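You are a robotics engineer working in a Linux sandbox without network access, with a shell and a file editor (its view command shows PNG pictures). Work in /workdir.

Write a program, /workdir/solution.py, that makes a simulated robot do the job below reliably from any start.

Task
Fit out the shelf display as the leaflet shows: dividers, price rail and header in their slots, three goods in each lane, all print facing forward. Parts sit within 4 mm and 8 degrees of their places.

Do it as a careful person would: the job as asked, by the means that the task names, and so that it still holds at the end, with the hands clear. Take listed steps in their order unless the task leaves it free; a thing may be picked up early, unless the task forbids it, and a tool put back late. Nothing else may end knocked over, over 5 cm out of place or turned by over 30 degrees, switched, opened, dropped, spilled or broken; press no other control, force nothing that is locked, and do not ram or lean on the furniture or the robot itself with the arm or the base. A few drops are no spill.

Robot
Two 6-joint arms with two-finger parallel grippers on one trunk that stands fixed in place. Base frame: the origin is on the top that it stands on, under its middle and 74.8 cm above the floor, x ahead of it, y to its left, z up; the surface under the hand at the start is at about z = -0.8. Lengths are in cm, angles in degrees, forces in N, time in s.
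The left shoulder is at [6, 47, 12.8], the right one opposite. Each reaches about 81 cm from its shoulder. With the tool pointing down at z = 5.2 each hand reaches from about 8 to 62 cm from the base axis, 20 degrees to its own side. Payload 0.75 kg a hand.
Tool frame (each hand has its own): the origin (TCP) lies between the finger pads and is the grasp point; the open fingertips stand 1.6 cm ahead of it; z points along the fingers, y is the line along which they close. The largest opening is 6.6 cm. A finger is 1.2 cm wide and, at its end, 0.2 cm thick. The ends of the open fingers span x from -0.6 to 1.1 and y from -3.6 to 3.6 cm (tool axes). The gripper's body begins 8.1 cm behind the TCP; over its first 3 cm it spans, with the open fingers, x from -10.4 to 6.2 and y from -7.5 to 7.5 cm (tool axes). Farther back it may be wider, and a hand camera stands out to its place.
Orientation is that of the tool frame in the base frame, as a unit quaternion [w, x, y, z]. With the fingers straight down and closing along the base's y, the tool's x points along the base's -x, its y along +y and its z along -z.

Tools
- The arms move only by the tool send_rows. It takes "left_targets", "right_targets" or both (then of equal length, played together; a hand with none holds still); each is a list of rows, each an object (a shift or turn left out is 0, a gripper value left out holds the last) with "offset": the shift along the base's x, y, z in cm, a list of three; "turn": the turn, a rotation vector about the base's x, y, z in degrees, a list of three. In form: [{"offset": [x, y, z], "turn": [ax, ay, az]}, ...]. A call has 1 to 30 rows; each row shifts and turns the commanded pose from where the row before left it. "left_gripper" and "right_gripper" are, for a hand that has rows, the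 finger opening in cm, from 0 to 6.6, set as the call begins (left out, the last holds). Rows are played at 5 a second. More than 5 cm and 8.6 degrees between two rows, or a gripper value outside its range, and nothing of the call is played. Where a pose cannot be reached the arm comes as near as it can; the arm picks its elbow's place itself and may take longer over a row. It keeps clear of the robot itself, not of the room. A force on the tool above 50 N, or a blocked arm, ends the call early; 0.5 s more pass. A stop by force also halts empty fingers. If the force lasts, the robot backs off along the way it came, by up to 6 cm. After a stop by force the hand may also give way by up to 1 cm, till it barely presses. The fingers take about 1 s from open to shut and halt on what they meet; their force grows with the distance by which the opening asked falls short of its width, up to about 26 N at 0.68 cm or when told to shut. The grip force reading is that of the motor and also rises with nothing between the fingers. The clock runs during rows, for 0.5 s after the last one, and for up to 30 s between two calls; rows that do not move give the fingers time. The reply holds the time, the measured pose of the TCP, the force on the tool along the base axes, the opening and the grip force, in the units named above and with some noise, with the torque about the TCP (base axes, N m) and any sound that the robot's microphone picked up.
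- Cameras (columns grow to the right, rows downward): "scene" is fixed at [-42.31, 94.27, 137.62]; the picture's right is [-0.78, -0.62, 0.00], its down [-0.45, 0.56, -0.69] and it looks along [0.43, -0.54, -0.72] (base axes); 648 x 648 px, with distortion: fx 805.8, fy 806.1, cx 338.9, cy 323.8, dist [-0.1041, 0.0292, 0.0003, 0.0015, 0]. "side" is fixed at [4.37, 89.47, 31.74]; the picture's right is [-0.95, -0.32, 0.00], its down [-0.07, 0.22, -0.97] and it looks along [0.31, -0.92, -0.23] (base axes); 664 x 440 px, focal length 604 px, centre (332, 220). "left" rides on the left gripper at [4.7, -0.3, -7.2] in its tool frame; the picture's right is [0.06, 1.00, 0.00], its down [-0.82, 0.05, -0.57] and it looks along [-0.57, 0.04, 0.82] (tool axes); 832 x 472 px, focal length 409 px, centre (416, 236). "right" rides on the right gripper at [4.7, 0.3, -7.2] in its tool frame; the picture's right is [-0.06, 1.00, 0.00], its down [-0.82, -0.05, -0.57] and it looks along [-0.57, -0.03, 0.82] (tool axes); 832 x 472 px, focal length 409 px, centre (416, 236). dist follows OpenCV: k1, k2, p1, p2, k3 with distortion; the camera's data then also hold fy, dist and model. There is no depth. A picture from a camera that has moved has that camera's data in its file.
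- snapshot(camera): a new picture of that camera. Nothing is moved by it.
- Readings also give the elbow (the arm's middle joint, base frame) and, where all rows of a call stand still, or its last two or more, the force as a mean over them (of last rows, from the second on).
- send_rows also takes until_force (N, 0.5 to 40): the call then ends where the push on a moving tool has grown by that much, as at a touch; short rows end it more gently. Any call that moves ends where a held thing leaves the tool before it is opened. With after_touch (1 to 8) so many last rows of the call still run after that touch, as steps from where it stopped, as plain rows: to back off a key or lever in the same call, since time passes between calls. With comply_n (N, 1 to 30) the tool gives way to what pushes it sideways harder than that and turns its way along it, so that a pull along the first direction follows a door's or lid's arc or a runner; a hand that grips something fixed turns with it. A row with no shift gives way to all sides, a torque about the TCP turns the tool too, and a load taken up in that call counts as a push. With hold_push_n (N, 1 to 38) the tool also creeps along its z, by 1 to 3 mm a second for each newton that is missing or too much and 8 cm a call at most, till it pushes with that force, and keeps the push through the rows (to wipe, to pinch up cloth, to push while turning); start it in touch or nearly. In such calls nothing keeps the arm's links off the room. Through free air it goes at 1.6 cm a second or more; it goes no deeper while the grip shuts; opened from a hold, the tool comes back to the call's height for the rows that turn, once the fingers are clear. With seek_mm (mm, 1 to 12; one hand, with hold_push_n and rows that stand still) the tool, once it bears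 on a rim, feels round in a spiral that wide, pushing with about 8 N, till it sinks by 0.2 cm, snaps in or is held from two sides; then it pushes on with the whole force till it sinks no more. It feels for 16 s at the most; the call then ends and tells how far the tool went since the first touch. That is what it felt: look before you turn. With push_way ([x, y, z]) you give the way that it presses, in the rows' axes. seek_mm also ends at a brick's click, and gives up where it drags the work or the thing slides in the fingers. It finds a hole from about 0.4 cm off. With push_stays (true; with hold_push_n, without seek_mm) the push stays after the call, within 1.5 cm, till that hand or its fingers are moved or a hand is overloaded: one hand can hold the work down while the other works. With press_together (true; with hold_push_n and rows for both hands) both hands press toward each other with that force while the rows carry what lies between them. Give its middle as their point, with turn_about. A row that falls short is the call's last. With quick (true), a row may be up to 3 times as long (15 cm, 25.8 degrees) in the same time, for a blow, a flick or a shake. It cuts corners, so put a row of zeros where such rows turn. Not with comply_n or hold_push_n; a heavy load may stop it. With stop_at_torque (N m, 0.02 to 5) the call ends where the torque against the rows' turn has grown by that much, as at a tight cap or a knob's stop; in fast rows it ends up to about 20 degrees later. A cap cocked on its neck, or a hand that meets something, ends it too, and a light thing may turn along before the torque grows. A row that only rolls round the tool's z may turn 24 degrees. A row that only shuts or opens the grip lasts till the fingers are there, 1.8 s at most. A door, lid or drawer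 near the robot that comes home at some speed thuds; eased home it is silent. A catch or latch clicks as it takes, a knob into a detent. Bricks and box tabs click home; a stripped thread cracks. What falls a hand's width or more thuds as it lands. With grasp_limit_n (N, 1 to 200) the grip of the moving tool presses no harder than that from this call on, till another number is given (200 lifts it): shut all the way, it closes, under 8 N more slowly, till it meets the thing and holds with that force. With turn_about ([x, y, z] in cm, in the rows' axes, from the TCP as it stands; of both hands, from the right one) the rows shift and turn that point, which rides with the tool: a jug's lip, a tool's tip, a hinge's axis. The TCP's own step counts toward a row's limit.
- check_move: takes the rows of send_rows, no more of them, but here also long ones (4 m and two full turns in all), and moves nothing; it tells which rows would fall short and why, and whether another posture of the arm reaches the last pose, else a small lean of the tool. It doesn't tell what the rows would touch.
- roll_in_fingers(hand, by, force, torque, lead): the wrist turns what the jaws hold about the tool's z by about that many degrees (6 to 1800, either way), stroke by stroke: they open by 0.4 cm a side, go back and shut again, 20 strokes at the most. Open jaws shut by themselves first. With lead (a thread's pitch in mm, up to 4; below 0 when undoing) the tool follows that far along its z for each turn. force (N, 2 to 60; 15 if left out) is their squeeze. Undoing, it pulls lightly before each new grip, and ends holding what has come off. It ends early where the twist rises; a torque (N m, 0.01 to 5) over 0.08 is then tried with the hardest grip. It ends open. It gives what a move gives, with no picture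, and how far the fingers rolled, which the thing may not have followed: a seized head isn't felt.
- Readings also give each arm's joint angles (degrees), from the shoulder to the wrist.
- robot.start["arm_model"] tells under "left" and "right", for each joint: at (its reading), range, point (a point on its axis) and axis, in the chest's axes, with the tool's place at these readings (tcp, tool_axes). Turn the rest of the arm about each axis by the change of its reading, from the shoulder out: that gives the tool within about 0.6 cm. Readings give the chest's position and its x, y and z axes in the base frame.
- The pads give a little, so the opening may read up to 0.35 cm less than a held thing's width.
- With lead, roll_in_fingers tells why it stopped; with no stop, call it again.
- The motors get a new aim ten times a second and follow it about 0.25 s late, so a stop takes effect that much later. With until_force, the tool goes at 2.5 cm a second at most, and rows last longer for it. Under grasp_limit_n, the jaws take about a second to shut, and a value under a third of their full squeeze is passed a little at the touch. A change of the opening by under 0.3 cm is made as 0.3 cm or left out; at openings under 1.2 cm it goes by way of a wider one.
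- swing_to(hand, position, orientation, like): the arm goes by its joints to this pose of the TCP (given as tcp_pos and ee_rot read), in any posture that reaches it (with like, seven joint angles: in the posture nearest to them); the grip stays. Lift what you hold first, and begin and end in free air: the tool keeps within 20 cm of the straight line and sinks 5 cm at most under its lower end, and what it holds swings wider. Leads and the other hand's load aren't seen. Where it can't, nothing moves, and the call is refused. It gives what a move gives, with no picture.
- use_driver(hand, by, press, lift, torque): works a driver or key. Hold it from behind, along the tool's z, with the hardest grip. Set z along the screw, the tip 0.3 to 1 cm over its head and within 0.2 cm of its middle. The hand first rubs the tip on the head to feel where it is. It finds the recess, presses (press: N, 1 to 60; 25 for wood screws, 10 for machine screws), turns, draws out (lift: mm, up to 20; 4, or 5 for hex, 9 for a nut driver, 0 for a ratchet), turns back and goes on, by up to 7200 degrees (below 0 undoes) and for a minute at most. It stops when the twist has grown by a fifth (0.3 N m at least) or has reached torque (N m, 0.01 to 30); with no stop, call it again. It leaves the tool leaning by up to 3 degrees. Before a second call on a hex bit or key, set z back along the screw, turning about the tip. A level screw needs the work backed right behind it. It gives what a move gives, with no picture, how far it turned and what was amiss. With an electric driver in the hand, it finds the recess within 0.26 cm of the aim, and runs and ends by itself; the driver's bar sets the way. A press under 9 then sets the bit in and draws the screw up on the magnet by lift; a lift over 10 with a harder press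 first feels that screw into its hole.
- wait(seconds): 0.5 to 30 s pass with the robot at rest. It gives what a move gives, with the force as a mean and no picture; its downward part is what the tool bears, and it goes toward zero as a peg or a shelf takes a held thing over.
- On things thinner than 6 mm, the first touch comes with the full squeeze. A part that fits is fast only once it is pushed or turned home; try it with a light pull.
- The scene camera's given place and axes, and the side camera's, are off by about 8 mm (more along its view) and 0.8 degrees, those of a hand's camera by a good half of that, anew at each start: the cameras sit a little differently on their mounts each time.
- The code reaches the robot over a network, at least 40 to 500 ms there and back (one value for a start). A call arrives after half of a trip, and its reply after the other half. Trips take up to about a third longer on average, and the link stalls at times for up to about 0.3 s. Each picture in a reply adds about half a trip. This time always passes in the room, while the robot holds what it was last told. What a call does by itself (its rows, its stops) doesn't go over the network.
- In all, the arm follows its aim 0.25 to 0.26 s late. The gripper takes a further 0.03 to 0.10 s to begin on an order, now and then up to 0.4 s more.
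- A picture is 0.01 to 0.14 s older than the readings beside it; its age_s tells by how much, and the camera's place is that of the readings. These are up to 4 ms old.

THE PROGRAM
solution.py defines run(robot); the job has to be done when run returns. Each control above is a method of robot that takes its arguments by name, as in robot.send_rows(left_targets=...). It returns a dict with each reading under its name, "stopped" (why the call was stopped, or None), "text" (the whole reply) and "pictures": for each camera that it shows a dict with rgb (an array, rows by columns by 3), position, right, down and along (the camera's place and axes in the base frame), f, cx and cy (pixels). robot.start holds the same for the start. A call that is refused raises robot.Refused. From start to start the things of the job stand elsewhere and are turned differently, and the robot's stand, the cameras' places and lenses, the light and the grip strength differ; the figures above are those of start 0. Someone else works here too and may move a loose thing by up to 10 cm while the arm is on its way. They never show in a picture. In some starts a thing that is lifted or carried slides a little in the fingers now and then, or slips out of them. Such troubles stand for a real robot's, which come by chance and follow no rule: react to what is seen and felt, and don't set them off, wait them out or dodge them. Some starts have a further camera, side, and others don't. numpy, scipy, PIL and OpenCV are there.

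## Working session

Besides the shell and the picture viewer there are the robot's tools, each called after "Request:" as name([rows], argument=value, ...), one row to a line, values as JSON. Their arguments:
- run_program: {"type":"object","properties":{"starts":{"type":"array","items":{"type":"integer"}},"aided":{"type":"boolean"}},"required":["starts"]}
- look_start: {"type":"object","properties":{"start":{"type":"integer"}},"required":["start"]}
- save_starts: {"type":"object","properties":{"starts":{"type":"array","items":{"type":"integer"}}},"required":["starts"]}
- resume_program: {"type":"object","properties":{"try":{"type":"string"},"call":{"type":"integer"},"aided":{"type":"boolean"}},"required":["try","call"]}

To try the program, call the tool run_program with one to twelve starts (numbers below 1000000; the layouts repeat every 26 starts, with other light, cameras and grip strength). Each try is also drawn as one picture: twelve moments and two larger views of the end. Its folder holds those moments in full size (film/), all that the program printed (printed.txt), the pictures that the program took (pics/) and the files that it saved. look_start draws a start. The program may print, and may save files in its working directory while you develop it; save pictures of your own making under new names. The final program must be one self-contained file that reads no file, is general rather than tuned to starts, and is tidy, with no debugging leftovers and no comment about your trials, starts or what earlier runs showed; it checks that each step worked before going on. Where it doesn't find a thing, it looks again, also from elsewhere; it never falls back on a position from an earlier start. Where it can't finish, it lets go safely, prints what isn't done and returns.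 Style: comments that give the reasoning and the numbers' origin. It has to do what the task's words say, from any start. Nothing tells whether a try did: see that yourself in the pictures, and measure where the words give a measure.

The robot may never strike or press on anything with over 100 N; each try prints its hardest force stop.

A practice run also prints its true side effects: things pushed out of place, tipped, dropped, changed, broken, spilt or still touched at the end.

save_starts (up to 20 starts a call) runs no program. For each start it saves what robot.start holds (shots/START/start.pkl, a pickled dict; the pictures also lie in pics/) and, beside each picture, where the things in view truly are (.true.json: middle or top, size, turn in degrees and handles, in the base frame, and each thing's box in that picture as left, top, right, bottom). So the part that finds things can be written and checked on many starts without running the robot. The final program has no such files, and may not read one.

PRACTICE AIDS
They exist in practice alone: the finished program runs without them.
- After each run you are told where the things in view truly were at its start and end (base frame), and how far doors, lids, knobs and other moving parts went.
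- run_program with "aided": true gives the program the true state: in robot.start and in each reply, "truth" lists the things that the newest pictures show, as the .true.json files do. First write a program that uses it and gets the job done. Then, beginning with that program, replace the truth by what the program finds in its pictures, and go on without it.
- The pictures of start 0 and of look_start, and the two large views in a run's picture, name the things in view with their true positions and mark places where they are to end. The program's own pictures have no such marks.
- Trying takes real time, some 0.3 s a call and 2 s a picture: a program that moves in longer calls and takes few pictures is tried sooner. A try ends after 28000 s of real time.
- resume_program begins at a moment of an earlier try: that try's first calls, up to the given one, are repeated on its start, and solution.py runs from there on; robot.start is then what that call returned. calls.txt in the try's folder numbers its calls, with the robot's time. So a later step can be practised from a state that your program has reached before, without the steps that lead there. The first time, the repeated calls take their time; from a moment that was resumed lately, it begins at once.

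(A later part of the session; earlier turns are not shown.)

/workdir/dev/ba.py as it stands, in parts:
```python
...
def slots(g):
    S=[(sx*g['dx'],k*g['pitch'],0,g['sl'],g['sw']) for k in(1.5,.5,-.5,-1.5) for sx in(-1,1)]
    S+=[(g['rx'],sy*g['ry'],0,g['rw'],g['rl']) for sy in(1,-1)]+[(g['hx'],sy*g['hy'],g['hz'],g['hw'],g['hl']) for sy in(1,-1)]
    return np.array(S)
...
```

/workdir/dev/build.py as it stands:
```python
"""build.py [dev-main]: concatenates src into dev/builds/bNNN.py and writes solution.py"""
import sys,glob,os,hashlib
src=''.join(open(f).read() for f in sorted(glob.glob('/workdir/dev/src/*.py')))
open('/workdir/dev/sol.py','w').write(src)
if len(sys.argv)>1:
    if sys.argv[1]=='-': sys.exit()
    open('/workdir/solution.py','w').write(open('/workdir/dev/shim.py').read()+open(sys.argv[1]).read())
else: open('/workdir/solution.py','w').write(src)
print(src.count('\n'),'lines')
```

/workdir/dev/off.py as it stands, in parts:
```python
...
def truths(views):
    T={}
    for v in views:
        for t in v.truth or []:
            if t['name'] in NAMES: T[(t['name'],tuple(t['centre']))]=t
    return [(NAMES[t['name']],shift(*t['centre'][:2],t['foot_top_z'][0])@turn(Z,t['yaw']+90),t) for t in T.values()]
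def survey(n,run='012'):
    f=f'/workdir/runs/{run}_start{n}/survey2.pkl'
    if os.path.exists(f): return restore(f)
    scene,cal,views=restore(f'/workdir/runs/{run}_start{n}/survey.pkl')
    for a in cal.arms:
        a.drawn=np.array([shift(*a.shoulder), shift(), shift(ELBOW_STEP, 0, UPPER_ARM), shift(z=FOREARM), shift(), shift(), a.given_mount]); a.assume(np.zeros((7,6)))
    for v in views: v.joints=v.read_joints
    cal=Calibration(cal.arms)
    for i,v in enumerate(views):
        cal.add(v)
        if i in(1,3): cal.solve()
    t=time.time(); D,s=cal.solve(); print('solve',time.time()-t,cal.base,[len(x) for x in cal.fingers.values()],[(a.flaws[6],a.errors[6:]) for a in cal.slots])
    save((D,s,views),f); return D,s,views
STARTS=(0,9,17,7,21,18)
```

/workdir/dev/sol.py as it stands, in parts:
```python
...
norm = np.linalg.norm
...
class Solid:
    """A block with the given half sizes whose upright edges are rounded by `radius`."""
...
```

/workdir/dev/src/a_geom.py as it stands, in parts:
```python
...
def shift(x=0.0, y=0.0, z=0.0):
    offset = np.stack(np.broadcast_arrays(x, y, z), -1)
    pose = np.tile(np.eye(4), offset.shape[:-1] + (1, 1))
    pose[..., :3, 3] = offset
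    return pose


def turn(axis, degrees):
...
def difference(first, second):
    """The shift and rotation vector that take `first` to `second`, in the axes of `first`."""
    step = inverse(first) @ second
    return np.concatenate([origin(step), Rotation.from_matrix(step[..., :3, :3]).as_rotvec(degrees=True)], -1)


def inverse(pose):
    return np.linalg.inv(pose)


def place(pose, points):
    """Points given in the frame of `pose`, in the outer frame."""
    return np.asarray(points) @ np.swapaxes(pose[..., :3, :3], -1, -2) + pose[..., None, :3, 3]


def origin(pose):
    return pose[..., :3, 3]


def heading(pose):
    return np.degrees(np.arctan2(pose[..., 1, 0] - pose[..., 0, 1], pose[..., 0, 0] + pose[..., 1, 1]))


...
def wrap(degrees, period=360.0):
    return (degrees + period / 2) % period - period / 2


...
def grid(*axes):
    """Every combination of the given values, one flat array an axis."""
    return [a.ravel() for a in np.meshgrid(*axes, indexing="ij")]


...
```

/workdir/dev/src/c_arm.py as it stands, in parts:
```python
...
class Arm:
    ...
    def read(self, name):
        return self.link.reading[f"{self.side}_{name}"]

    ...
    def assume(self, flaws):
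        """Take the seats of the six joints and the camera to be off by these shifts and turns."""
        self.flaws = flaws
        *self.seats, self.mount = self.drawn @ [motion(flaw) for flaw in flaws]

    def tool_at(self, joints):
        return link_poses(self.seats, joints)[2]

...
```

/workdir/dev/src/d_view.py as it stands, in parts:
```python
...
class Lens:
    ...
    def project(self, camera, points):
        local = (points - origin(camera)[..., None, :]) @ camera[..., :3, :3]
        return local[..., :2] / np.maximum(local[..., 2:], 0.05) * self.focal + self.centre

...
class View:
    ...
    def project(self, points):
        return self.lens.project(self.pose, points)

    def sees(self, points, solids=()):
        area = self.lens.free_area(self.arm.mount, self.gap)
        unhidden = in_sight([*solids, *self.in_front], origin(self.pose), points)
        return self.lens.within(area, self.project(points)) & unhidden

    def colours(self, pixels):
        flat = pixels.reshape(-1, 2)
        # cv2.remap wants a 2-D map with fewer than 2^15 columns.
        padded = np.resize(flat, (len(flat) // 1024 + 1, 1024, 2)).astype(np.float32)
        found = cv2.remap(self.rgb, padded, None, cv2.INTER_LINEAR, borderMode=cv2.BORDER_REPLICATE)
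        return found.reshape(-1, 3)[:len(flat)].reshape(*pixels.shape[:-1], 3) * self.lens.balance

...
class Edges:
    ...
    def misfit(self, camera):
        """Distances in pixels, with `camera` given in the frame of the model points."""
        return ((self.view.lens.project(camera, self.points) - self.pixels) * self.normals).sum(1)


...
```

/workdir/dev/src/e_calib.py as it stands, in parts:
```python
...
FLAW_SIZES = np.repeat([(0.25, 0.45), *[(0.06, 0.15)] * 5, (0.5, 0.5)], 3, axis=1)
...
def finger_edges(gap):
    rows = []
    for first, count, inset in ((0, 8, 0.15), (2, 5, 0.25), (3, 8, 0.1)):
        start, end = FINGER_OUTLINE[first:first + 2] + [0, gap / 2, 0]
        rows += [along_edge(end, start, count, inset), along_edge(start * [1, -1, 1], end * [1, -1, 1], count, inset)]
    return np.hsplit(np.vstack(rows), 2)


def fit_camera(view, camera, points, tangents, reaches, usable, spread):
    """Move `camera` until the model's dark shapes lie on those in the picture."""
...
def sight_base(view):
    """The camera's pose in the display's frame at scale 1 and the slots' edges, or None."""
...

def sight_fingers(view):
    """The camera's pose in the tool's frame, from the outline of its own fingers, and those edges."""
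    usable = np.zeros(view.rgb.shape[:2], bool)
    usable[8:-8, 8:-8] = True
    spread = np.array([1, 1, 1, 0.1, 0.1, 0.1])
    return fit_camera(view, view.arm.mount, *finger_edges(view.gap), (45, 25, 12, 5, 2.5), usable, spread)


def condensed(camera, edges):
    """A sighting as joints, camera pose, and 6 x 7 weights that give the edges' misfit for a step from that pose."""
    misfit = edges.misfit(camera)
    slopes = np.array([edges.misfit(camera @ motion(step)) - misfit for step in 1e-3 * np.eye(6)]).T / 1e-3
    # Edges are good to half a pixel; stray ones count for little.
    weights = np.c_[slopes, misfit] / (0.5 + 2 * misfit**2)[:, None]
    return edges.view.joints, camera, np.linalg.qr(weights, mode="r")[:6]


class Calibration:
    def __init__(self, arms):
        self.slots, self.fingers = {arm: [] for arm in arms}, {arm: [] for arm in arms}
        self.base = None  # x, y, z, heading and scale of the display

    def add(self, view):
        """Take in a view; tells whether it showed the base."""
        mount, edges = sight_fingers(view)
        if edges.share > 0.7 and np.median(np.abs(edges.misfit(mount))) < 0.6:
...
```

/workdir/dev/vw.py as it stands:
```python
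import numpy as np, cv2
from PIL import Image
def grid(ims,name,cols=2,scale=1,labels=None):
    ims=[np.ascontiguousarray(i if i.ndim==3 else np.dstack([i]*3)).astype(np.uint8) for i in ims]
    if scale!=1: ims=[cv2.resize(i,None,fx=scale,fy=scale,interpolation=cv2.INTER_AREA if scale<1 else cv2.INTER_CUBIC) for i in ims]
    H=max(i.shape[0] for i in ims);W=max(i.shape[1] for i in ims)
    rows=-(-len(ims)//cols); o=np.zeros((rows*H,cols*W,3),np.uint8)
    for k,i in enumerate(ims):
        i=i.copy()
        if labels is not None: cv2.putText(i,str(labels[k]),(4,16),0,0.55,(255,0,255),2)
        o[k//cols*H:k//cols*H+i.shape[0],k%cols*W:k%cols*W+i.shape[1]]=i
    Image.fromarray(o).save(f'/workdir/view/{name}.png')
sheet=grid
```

```bash
cd /workdir/dev && python - <<'EOF'
from off import *
ims=[]
for n,side in((0,'left'),(21,'right'),(18,'left')):
    D,s,views=survey(n); V=[v for v in views if v.arm.side==side]; a=V[0].arm
    f=a.flaws.copy(); f[6]=0; a.assume(f)
    for v in V[:6]:
        m,e=sight_fingers(v); print(n,difference(a.given_mount,m),round(e.share,2),np.median(np.abs(e.misfit(m))).round(2),v.gap)
    G=np.mean([np.hypot(*np.gradient(np.log(v.rgb.mean(2)+15))) for v in V],0)
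    im=np.dstack([np.clip(G*1500,0,255)]*3).astype(np.uint8)
    for q in e.pixels: cv2.circle(im,tuple(q.round().astype(int)),3,(255,0,0),1)
    for q in a.lens.project(m,finger_edges(v.gap)[0]): cv2.circle(im,tuple(q.round().astype(int)),1,(0,255,0),-1)
    ims+=[im,np.clip(np.mean([v.rgb for v in V],0)*2,0,255)]
sheet(ims[:4],'a',2,1.1)
EOF
```

```text
0 [-0.03 -0.64  0.1  -0.26  0.23  0.3 ] 0.98 0.12 6.6
0 [-0.02 -0.62  0.11 -0.07  0.18  0.31] 1.0 0.11 6.6
0 [ 0.01 -0.59  0.11  0.16  0.01  0.33] 0.98 0.15 6.6
0 [-0.01 -0.62  0.11 -0.06  0.12  0.3 ] 1.0 0.06 6.6
0 [ 0.04 -0.64  0.11 -0.28 -0.2   0.31] 1.0 0.09 6.6
0 [ 0.12 -0.57  0.06  0.01 -0.57  0.72] 0.88 0.1 6.6
21 [-0.2   0.13  0.47 -0.01 -0.05 -0.06] 1.0 0.08 6.59
21 [-0.22  0.14  0.46  0.11  0.05 -0.06] 1.0 0.09 6.59
21 [-0.2   0.13  0.47  0.04 -0.03 -0.05] 1.0 0.1 6.59
21 [-0.17  0.12  0.46 -0.08 -0.22 -0.05] 0.97 0.1 6.59
21 [-0.14  0.11  0.46 -0.1  -0.39 -0.07] 1.0 0.17 6.59
21 [-0.18  0.11  0.46 -0.14 -0.15 -0.05] 0.97 0.11 6.59
18 [-0.09  0.1  -0.05  0.12  0.09 -0.28] 0.98 0.12 6.61
18 [-0.1   0.09 -0.05  0.07  0.12 -0.3 ] 0.98 0.07 6.61
18 [-0.1   0.16 -0.22  0.19 -0.17 -0.51] 0.71 0.16 6.61
18 [-0.06  0.12 -0.05  0.28 -0.1  -0.31] 1.0 0.2 6.61
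18 [-0.07  0.1  -0.05  0.13 -0.04 -0.28] 1.0 0.13 6.61
18 [-0.1   0.1  -0.05  0.08  0.12 -0.29] 1.0 0.08 6.61
```

View /workdir/view/a.png

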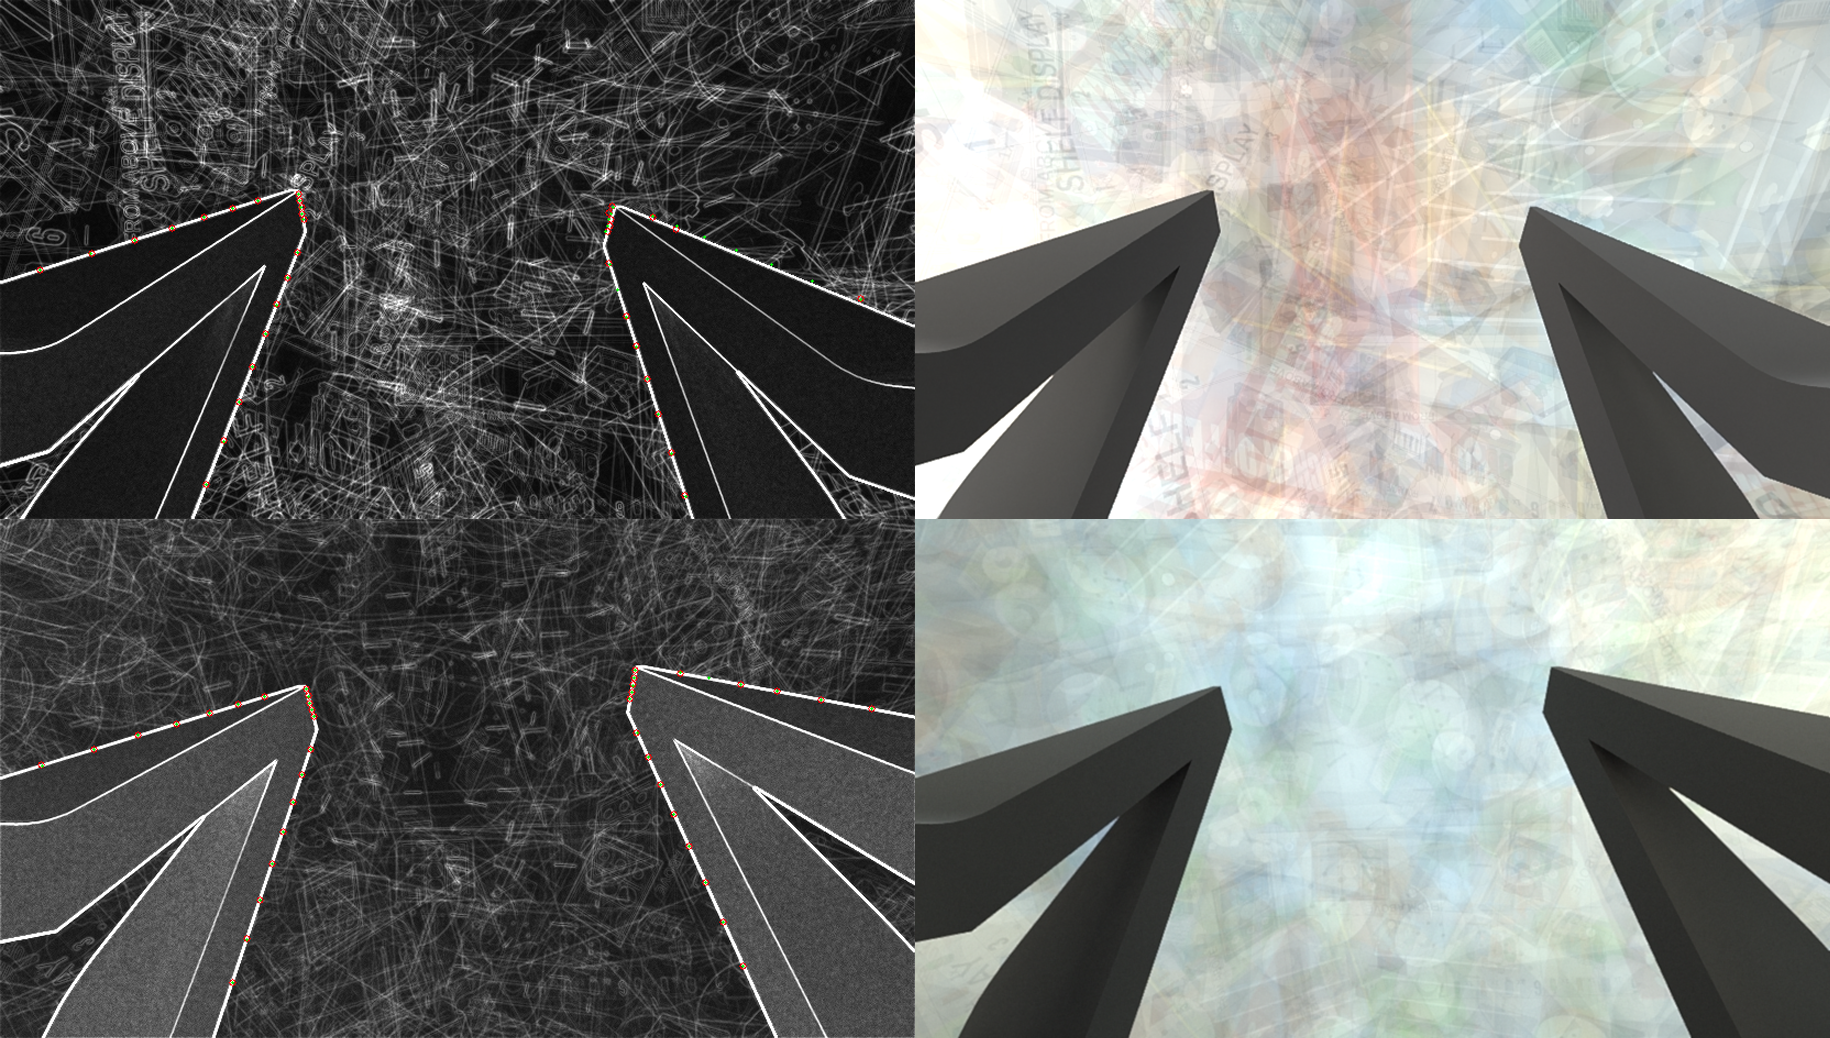

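```bash
cd /workdir/dev && python - <<'EOF'
p='src/e_calib.py'; s=open(p).read()
old=s[s.index("def sight_fingers"):s.index("def condensed")]
s=s.replace(old,'''def sight_fingers(views):
    """The camera's pose in the tool's frame and its fingers' edges, or None.

    In the mean of several pictures everything but the fingers is blurred away.
    """
    view = copy.copy(views[0])
    view.rgb = np.mean([each.rgb for each in views], 0).astype(np.uint8)
    usable = np.zeros(view.rgb.shape[:2], bool)
    usable[8:-8, 8:-8] = True
    mount, edges = fit_camera(view, view.arm.given_mount, *finger_edges(view.gap), (60, 40, 25, 12, 5, 2.5), usable,
                              np.array([1, 1, 1, 0.1, 0.1, 0.1]))
    return (mount, edges) if edges.share > 0.8 and np.quantile(np.abs(edges.misfit(mount)), 0.8) < 1 else None


''')
old=s[s.index("class Calibration"):]
s=s.replace(old,'''def sighting_misfit(seen, weights, expected):
    return (np.einsum("...ab,...b->...a", weights[..., :6], difference(seen, expected)) + weights[..., 6]).ravel()


class Calibration:
    def __init__(self, arms):
        self.views, self.slots = {arm: [] for arm in arms}, {arm: [] for arm in arms}
        self.fingers = {}
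        self.base = None  # x, y, z, heading and scale of the display

    def add(self, view):
        self.views[view.arm].append(view)
        sighting = sight_base(view)
        if sighting is not None:
            self.slots[view.arm].append(condensed(*sighting))
            if self.base is None:
                pose = view.pose @ inverse(sighting[0])
                self.base = np.r_[origin(pose), heading(pose), 1.0]

    def misfit(self, values):
        """Take the base and the arms to be as `values` says, and tell how badly that fits."""
        self.base = values[:5]
        parts = [[(values[4] - 1) / 0.08], values[5:]]
        for arm, flaws in zip(self.slots, values[5:].reshape(-1, 7, 6)):
            arm.assume(flaws * FLAW_SIZES)
            if self.slots[arm]:
                joints, seen, weights = map(np.array, zip(*self.slots[arm]))
                cameras = inverse(shift(*values[:3]) @ turn(Z, values[3])) @ arm.tool_at(joints) @ arm.mount
                cameras[:, :3, 3] /= values[4]
                parts.append(sighting_misfit(seen, weights, cameras))
            if arm in self.fingers:
                parts.append(sighting_misfit(*self.fingers[arm][1:], arm.mount))
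        return np.concatenate(parts)

    def solve(self):
        """Bring the arms' models up to date; gives the display's pose and scale."""
        for arm, views in self.views.items():
            if views and (sighting := sight_fingers(views)):
                self.fingers[arm] = condensed(*sighting)
        values = np.r_[self.base, np.ravel([arm.flaws / FLAW_SIZES for arm in self.slots])]
        for loss in ("linear", "cauchy"):  # the second pass discounts a sighting that disagrees with the rest
            values = least_squares(self.misfit, values, x_scale="jac", loss=loss, f_scale=4, ftol=1e-4, max_nfev=60).x
        self.misfit(values)
        return shift(*self.base[:3]) @ turn(Z, self.base[3]), self.base[4]
''')
open(p,'w').write(s)
p='off.py'; s=open(p).read()
s=s.replace("[len(x) for x in cal.fingers.values()],[(a.flaws[6],a.errors[6:]) for a in cal.slots]","len(cal.fingers),*[a.flaws[6] for a in cal.slots],[t['foot_top_z'][0] for k,P,t in truths(views) if k=='box'][0]")
open(p,'w').write(s)
EOF
sed -i '1i import copy' src/a_geom.py
python build.py -; rm ../runs/012*/survey2.pkl; python -c "
from off import *
for n in STARTS: survey(n)"
```

```text
solve 0.9808328151702881 [34.12  1.27  0.88  2.94  1.02] 2 [ 0.06 -0.62  0.11 -0.07 -0.3   0.32] [ 0.56 -0.03  0.44 -0.47 -0.14  0.43] -0.8
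solve 0.5358893871307373 [33.73 -0.01  1.34  3.88  1.02] 2 [-0.34  0.43 -0.21  0.24  0.39  0.28] [ 0.06  0.03 -0.2   0.03 -0.37  0.46] -0.1
solve 0.5903878211975098 [ 32.23 -12.1    1.35 -13.02   0.96] 2 [-0.21  0.16 -0.17  0.31 -0.32 -0.36] [ 0.23 -0.29 -1.48  0.03  0.25  0.27] -0.2
solve 0.9321246147155762 [29.3  -0.41  1.47 14.02  0.98] 2 [ 0.39 -0.05  0.01 -0.27 -0.16 -0.28] [-0.18 -0.18  0.31 -0.03 -0.28  0.27] -0.1
solve 0.7953891754150391 [37.36 -5.79  1.17 -4.87  1.04] 2 [0.15 0.16 0.05 0.08 0.47 0.52] [-0.25  0.15  0.46  0.2   0.24 -0.05] -0.7
solve 0.6496090888977051 [36.75  2.34  1.4   8.23  0.95] 2 [-0.09  0.09 -0.05  0.01  0.06 -0.29] [ 0.43 -0.23 -0.64 -0.61  0.19  0.51] 0.0
```

```bash
cd /workdir/dev && cat > cols.py <<'EOF'
from off import *
def hsv(c):
    h=cv2.cvtColor(np.float32(c)[None]/255,cv2.COLOR_RGB2HSV)[0]; return h
def finger_colour(v):
    pts=np.array([(x,sg*(v.gap/2+y),z) for sg in(1,-1) for x,y,z in((.5,0,1.1),(1.0,.05,0),(1.3,.1,-1),(-.5,.1,0),(-.8,.2,-1))])
    return v.colours(v.lens.project(v.arm.mount,pts)[:,None]+np.stack(grid([-4,0,4],[-4,0,4]),-1)).mean((0,1))
for n in STARTS:
    D,s,views=survey(n); T=truths(views)
    sol_=[Solid(P@shift(z=t['size'][2]/2),np.array(t['size'])[[1,0,2]]/2+.3) for k,P,t in T]
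    for side in('left','right'):
        V=[v for v in views if v.arm.side==side]; F=np.array([finger_colour(v) for v in V]); F/=F.mean(1,keepdims=True); f=np.median(F,0)
        C={}
        for v in V:
            def add(k,P,p,me=None):
                p=place(P,np.array(p,float)*s); ok=v.sees(p,[x for i,x in enumerate(sol_) if i!=me and T[i][0]!='leaflet'])
                C.setdefault(k,[]).append(v.colours(v.project(p))[ok]/f)
            add('plate',D,np.stack(grid([-3,0,3],[-6.6,0,6.6],[0]),-1)); add('table',D,np.stack(grid([-14,0],[-16,14.5],[-1.6]),-1))
            for i,(k,P,t) in enumerate(T):
                e=place(inverse(P),[origin(v.pose)])[0]
                if k=='box':
                    add('boxtop',P,[(0,0,10),(1,1,10)],i)
                    if abs(e[1])>12: add('box',P,[(0,2.6*np.sign(e[1]),z) for z in(3,5,7)],i)
                if k in('can','bottle') and e[0]>10: add(k,P,[(2.3,0,z) for z in(3,5,7)],i)
                if k=='can' and e[0]<-15: add('label',P,[(-2.1,y,4.4) for y in(-1,1)],i)
                if k=='can': add('lid',P,[(1.6,0,12),(-1.6,0,12)],i)
                if k=='header' and e[0]<-5: add(k,P,np.stack(grid([0],[-7,0,7],[6,10,13]),-1),i); add('wood',P,[(-1.5,y,1.6) for y in(-5,5)],i)
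                if k=='rail' and abs(e[0])>8: add(k,P,[(0,y,3) for y in(-3.3,3.3,9.3,-9.3)],i)
        o=f'{n}{side[0]} {f} '
        for k in('plate','lid','table','box','boxtop','can','label','bottle','header','rail','wood'):
            c=np.vstack(C.get(k,[np.zeros((0,3))]))
            if len(c)<3: o+=f'|{k[:4]} --'.ljust(22); continue
            h=hsv(c); 
            if k=='header': h[:,0]=wrap(h[:,0])
            q=np.quantile(h,[.2,.8],axis=0); o+=f'|{k[:4]} {q[0,0]:3.0f}-{q[1,0]:3.0f} {q[0,1]*100:2.0f}-{q[1,1]*100:2.0f} {np.median(h[:,2])*99:2.0f}'
        print(o)
EOF
python cols.py
```

```text
0l [1.   1.   0.99] |plat  28-354  1- 4 39|lid  62-186  1- 3 45|tabl 201-205 18-22 54|box 208-210 52-64 34|boxt 204-209 45-58 56|can  27- 27 84-85 43|labe --              |bott 132-134 52-55 27|head  -7- 14 53-75 33|rail  44- 50 53-66 72|wood  32- 33 55-61 25
0r [0.95 0.98 1.06] |plat  11-342  2- 5 48|lid  29-191  2-10 82|tabl 199-205 14-19 60|box 207-209 52-61 32|boxt 203-208 46-54 69|can  23- 25 68-78 50|labe  22-298 17-35 28|bott 132-143 40-48 31|head -13- 11 29-60 37|rail  36- 48 49-65 61|wood  32- 34 55-57 25
9l [0.83 1.01 1.15] |plat 258-321  3- 4 45|lid  39- 87  2- 5 48|tabl 237-243 12-15 64|box 205-207 61-75 52|boxt 201-204 57-67 80|can --               |labe  31- 38 23-32 59|bott 136-139 50-54 41|head  -9- 10 63-82 41|rail  43- 46 57-69 77|wood  34- 37 50-53 26
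9r [0.87 0.93 1.21] |plat   8-351  6- 8 52|lid  43- 49  6-28 76|tabl 245-253 10-13 64|box 204-206 62-75 40|boxt 188-202 47-63 82|can  16- 21 56-64 47|labe  33-242 24-35 72|bott 139-149 40-54 29|head -14-  9 47-72 47|rail  43- 45 64-75 75|wood  32- 34 54-58 30
17l [0.94 0.94 1.11] |plat  46-289  2- 5 41|lid  44- 58  3- 6 46|tabl 183-190 10-13 51|box 210-212 79-84 35|boxt 208-211 60-74 59|can --               |labe  13- 38 24-43 31|bott --              |head -11-  2 72-80 42|rail  51- 52 70-86 62|wood  21- 22 45-53 44
17r [0.94 0.94 1.12] |plat  23-344  3- 6 48|lid  34- 42  7-13 71|tabl 161-178  6- 8 53|box 209-210 65-78 39|boxt 205-209 59-70 58|can  21- 24 56-64 39|labe  19- 41 25-46 43|bott 118-130 41-51 31|head -17-  1 42-77 43|rail  43- 50 74-82 63|wood --              
7l [1.03 0.96 1.01] |plat 113-207  2- 4 33|lid 145-173  3- 4 38|tabl 191-198 13-19 62|box 211-213 57-66 29|boxt 209-210 55-60 48|can  21- 23 65-69 35|labe   4-  9 51-59 28|bott 148-159 26-40 49|head   3- 21 58-86 38|rail  45- 47 59-73 54|wood  21- 24 38-40 37
7r [0.96 0.98 1.05] |plat  46-270  1- 2 40|lid  64-144  2- 5 65|tabl 188-194 11-15 71|box 210-213 50-65 32|boxt 207-210 44-59 65|can  16- 20 43-61 47|labe  12- 31 29-37 37|bott 139-144 43-54 41|head  -1- 19 51-67 51|rail  41- 75 25-68 66|wood  20- 21 43-44 45
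21l [0.96 0.97 1.07] |plat  22- 38  6-10 44|lid  29-122  3- 7 51|tabl 206-211 14-16 73|box 213-215 65-75 46|boxt 210-211 64-66 77|can  17-210 14-63 54|labe --              |bott 116-120 53-58 42|head -14-  4 58-71 38|rail  43- 44 70-79 54|wood  16- 17 49-56 36
21r [0.98 1.03 1.  ] |plat  21- 43  4-10 38|lid  35-215  1- 4 63|tabl 207-214 12-16 61|box 214-218 60-74 30|boxt 211-213 54-67 61|can  20- 25 55-75 41|labe  16-159 25-31 33|bott 120-127 42-52 32|head -15-  3 58-68 31|rail  43- 43 69-79 44|wood  17- 20 50-56 31
18l [0.93 1.01 1.06] |plat 277-313  3- 4 43|lid  46-167  1- 6 49|tabl 195-199 10-13 62|box 215-216 60-63 39|boxt 212-214 44-53 67|can  28- 29 73-80 53|labe  35- 41 27-31 66|bott 135-143 43-54 35|head  -1- 22 59-91 47|rail  50- 52 59-70 86|wood  28- 30 59-62 24
18r [0.91 1.   1.09] |plat 304-332  5- 7 44|lid  19- 30  2-13 84|tabl 192-203  8-12 58|box 213-215 60-65 33|boxt 211-213 49-59 63|can  23- 26 62-80 38|labe  29- 39 28-32 53|bott 137-143 46-57 26|head -13- 21 40-87 49|rail  44- 48 60-72 67|wood  24- 26 63-68 24
```

```bash
cd /workdir/dev && python - <<'EOF'
from off import *
C={'bottle':[],'can':[]}
for n in STARTS:
    D,s,views=survey(n); T=truths(views)
    for k,P,t in T:
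        if k not in C: continue
        others=[Solid(Q@shift(z=u['size'][2]/2),np.array(u['size'])[[1,0,2]]/2) for m,Q,u in T if u is not t and m!='leaflet']
        for v in views:
            pts=place(P,np.stack(grid([-2,2],[-2,2],[0,7,14]),-1))
            if v.sees(pts,others).all():
                d=origin(v.pose)-origin(P)-[0,0,11]; C[k].append((norm(d[:2])**2/norm(d)**3,v,P,s,d))
ims=[]
for k,m in(('bottle',4),('can',2)):
    for _,v,P,s,d in sorted(C[k],key=lambda c:-c[0])[:m]:
        Q=shift(*origin(P))@turn(Z,np.degrees(np.arctan2(d[1],d[0])))
        y,z=np.meshgrid(np.arange(-3.5,3.5,.025),np.arange(15.5,-2.5,-.025))
        im=v.colours(v.project(place(Q,np.stack([0*y,y,z],-1).reshape(-1,3)*s))).reshape(*y.shape,3)*1.4
        im[20::40,20::40]=im[21::40,20::40]=im[20::40,21::40]=(255,0,255); ims.append(np.clip(im,0,255)); print(d,np.degrees(np.arcsin(d[2]/norm(d))))
sheet(ims,'a',6)
EOF
```

```text
[-2.01 33.41 16.97] 26.88827608664459
[  3.57 -35.4   21.  ] 30.542717439440448
[-16.2  -17.04  20.81] 41.50756021362302
[ 16.29 -15.44  21.34] 43.55726217233993
[ -4.1  -34.94  20.81] 30.600988676093312
[11.68 35.5  22.41] 30.94596167840999
```

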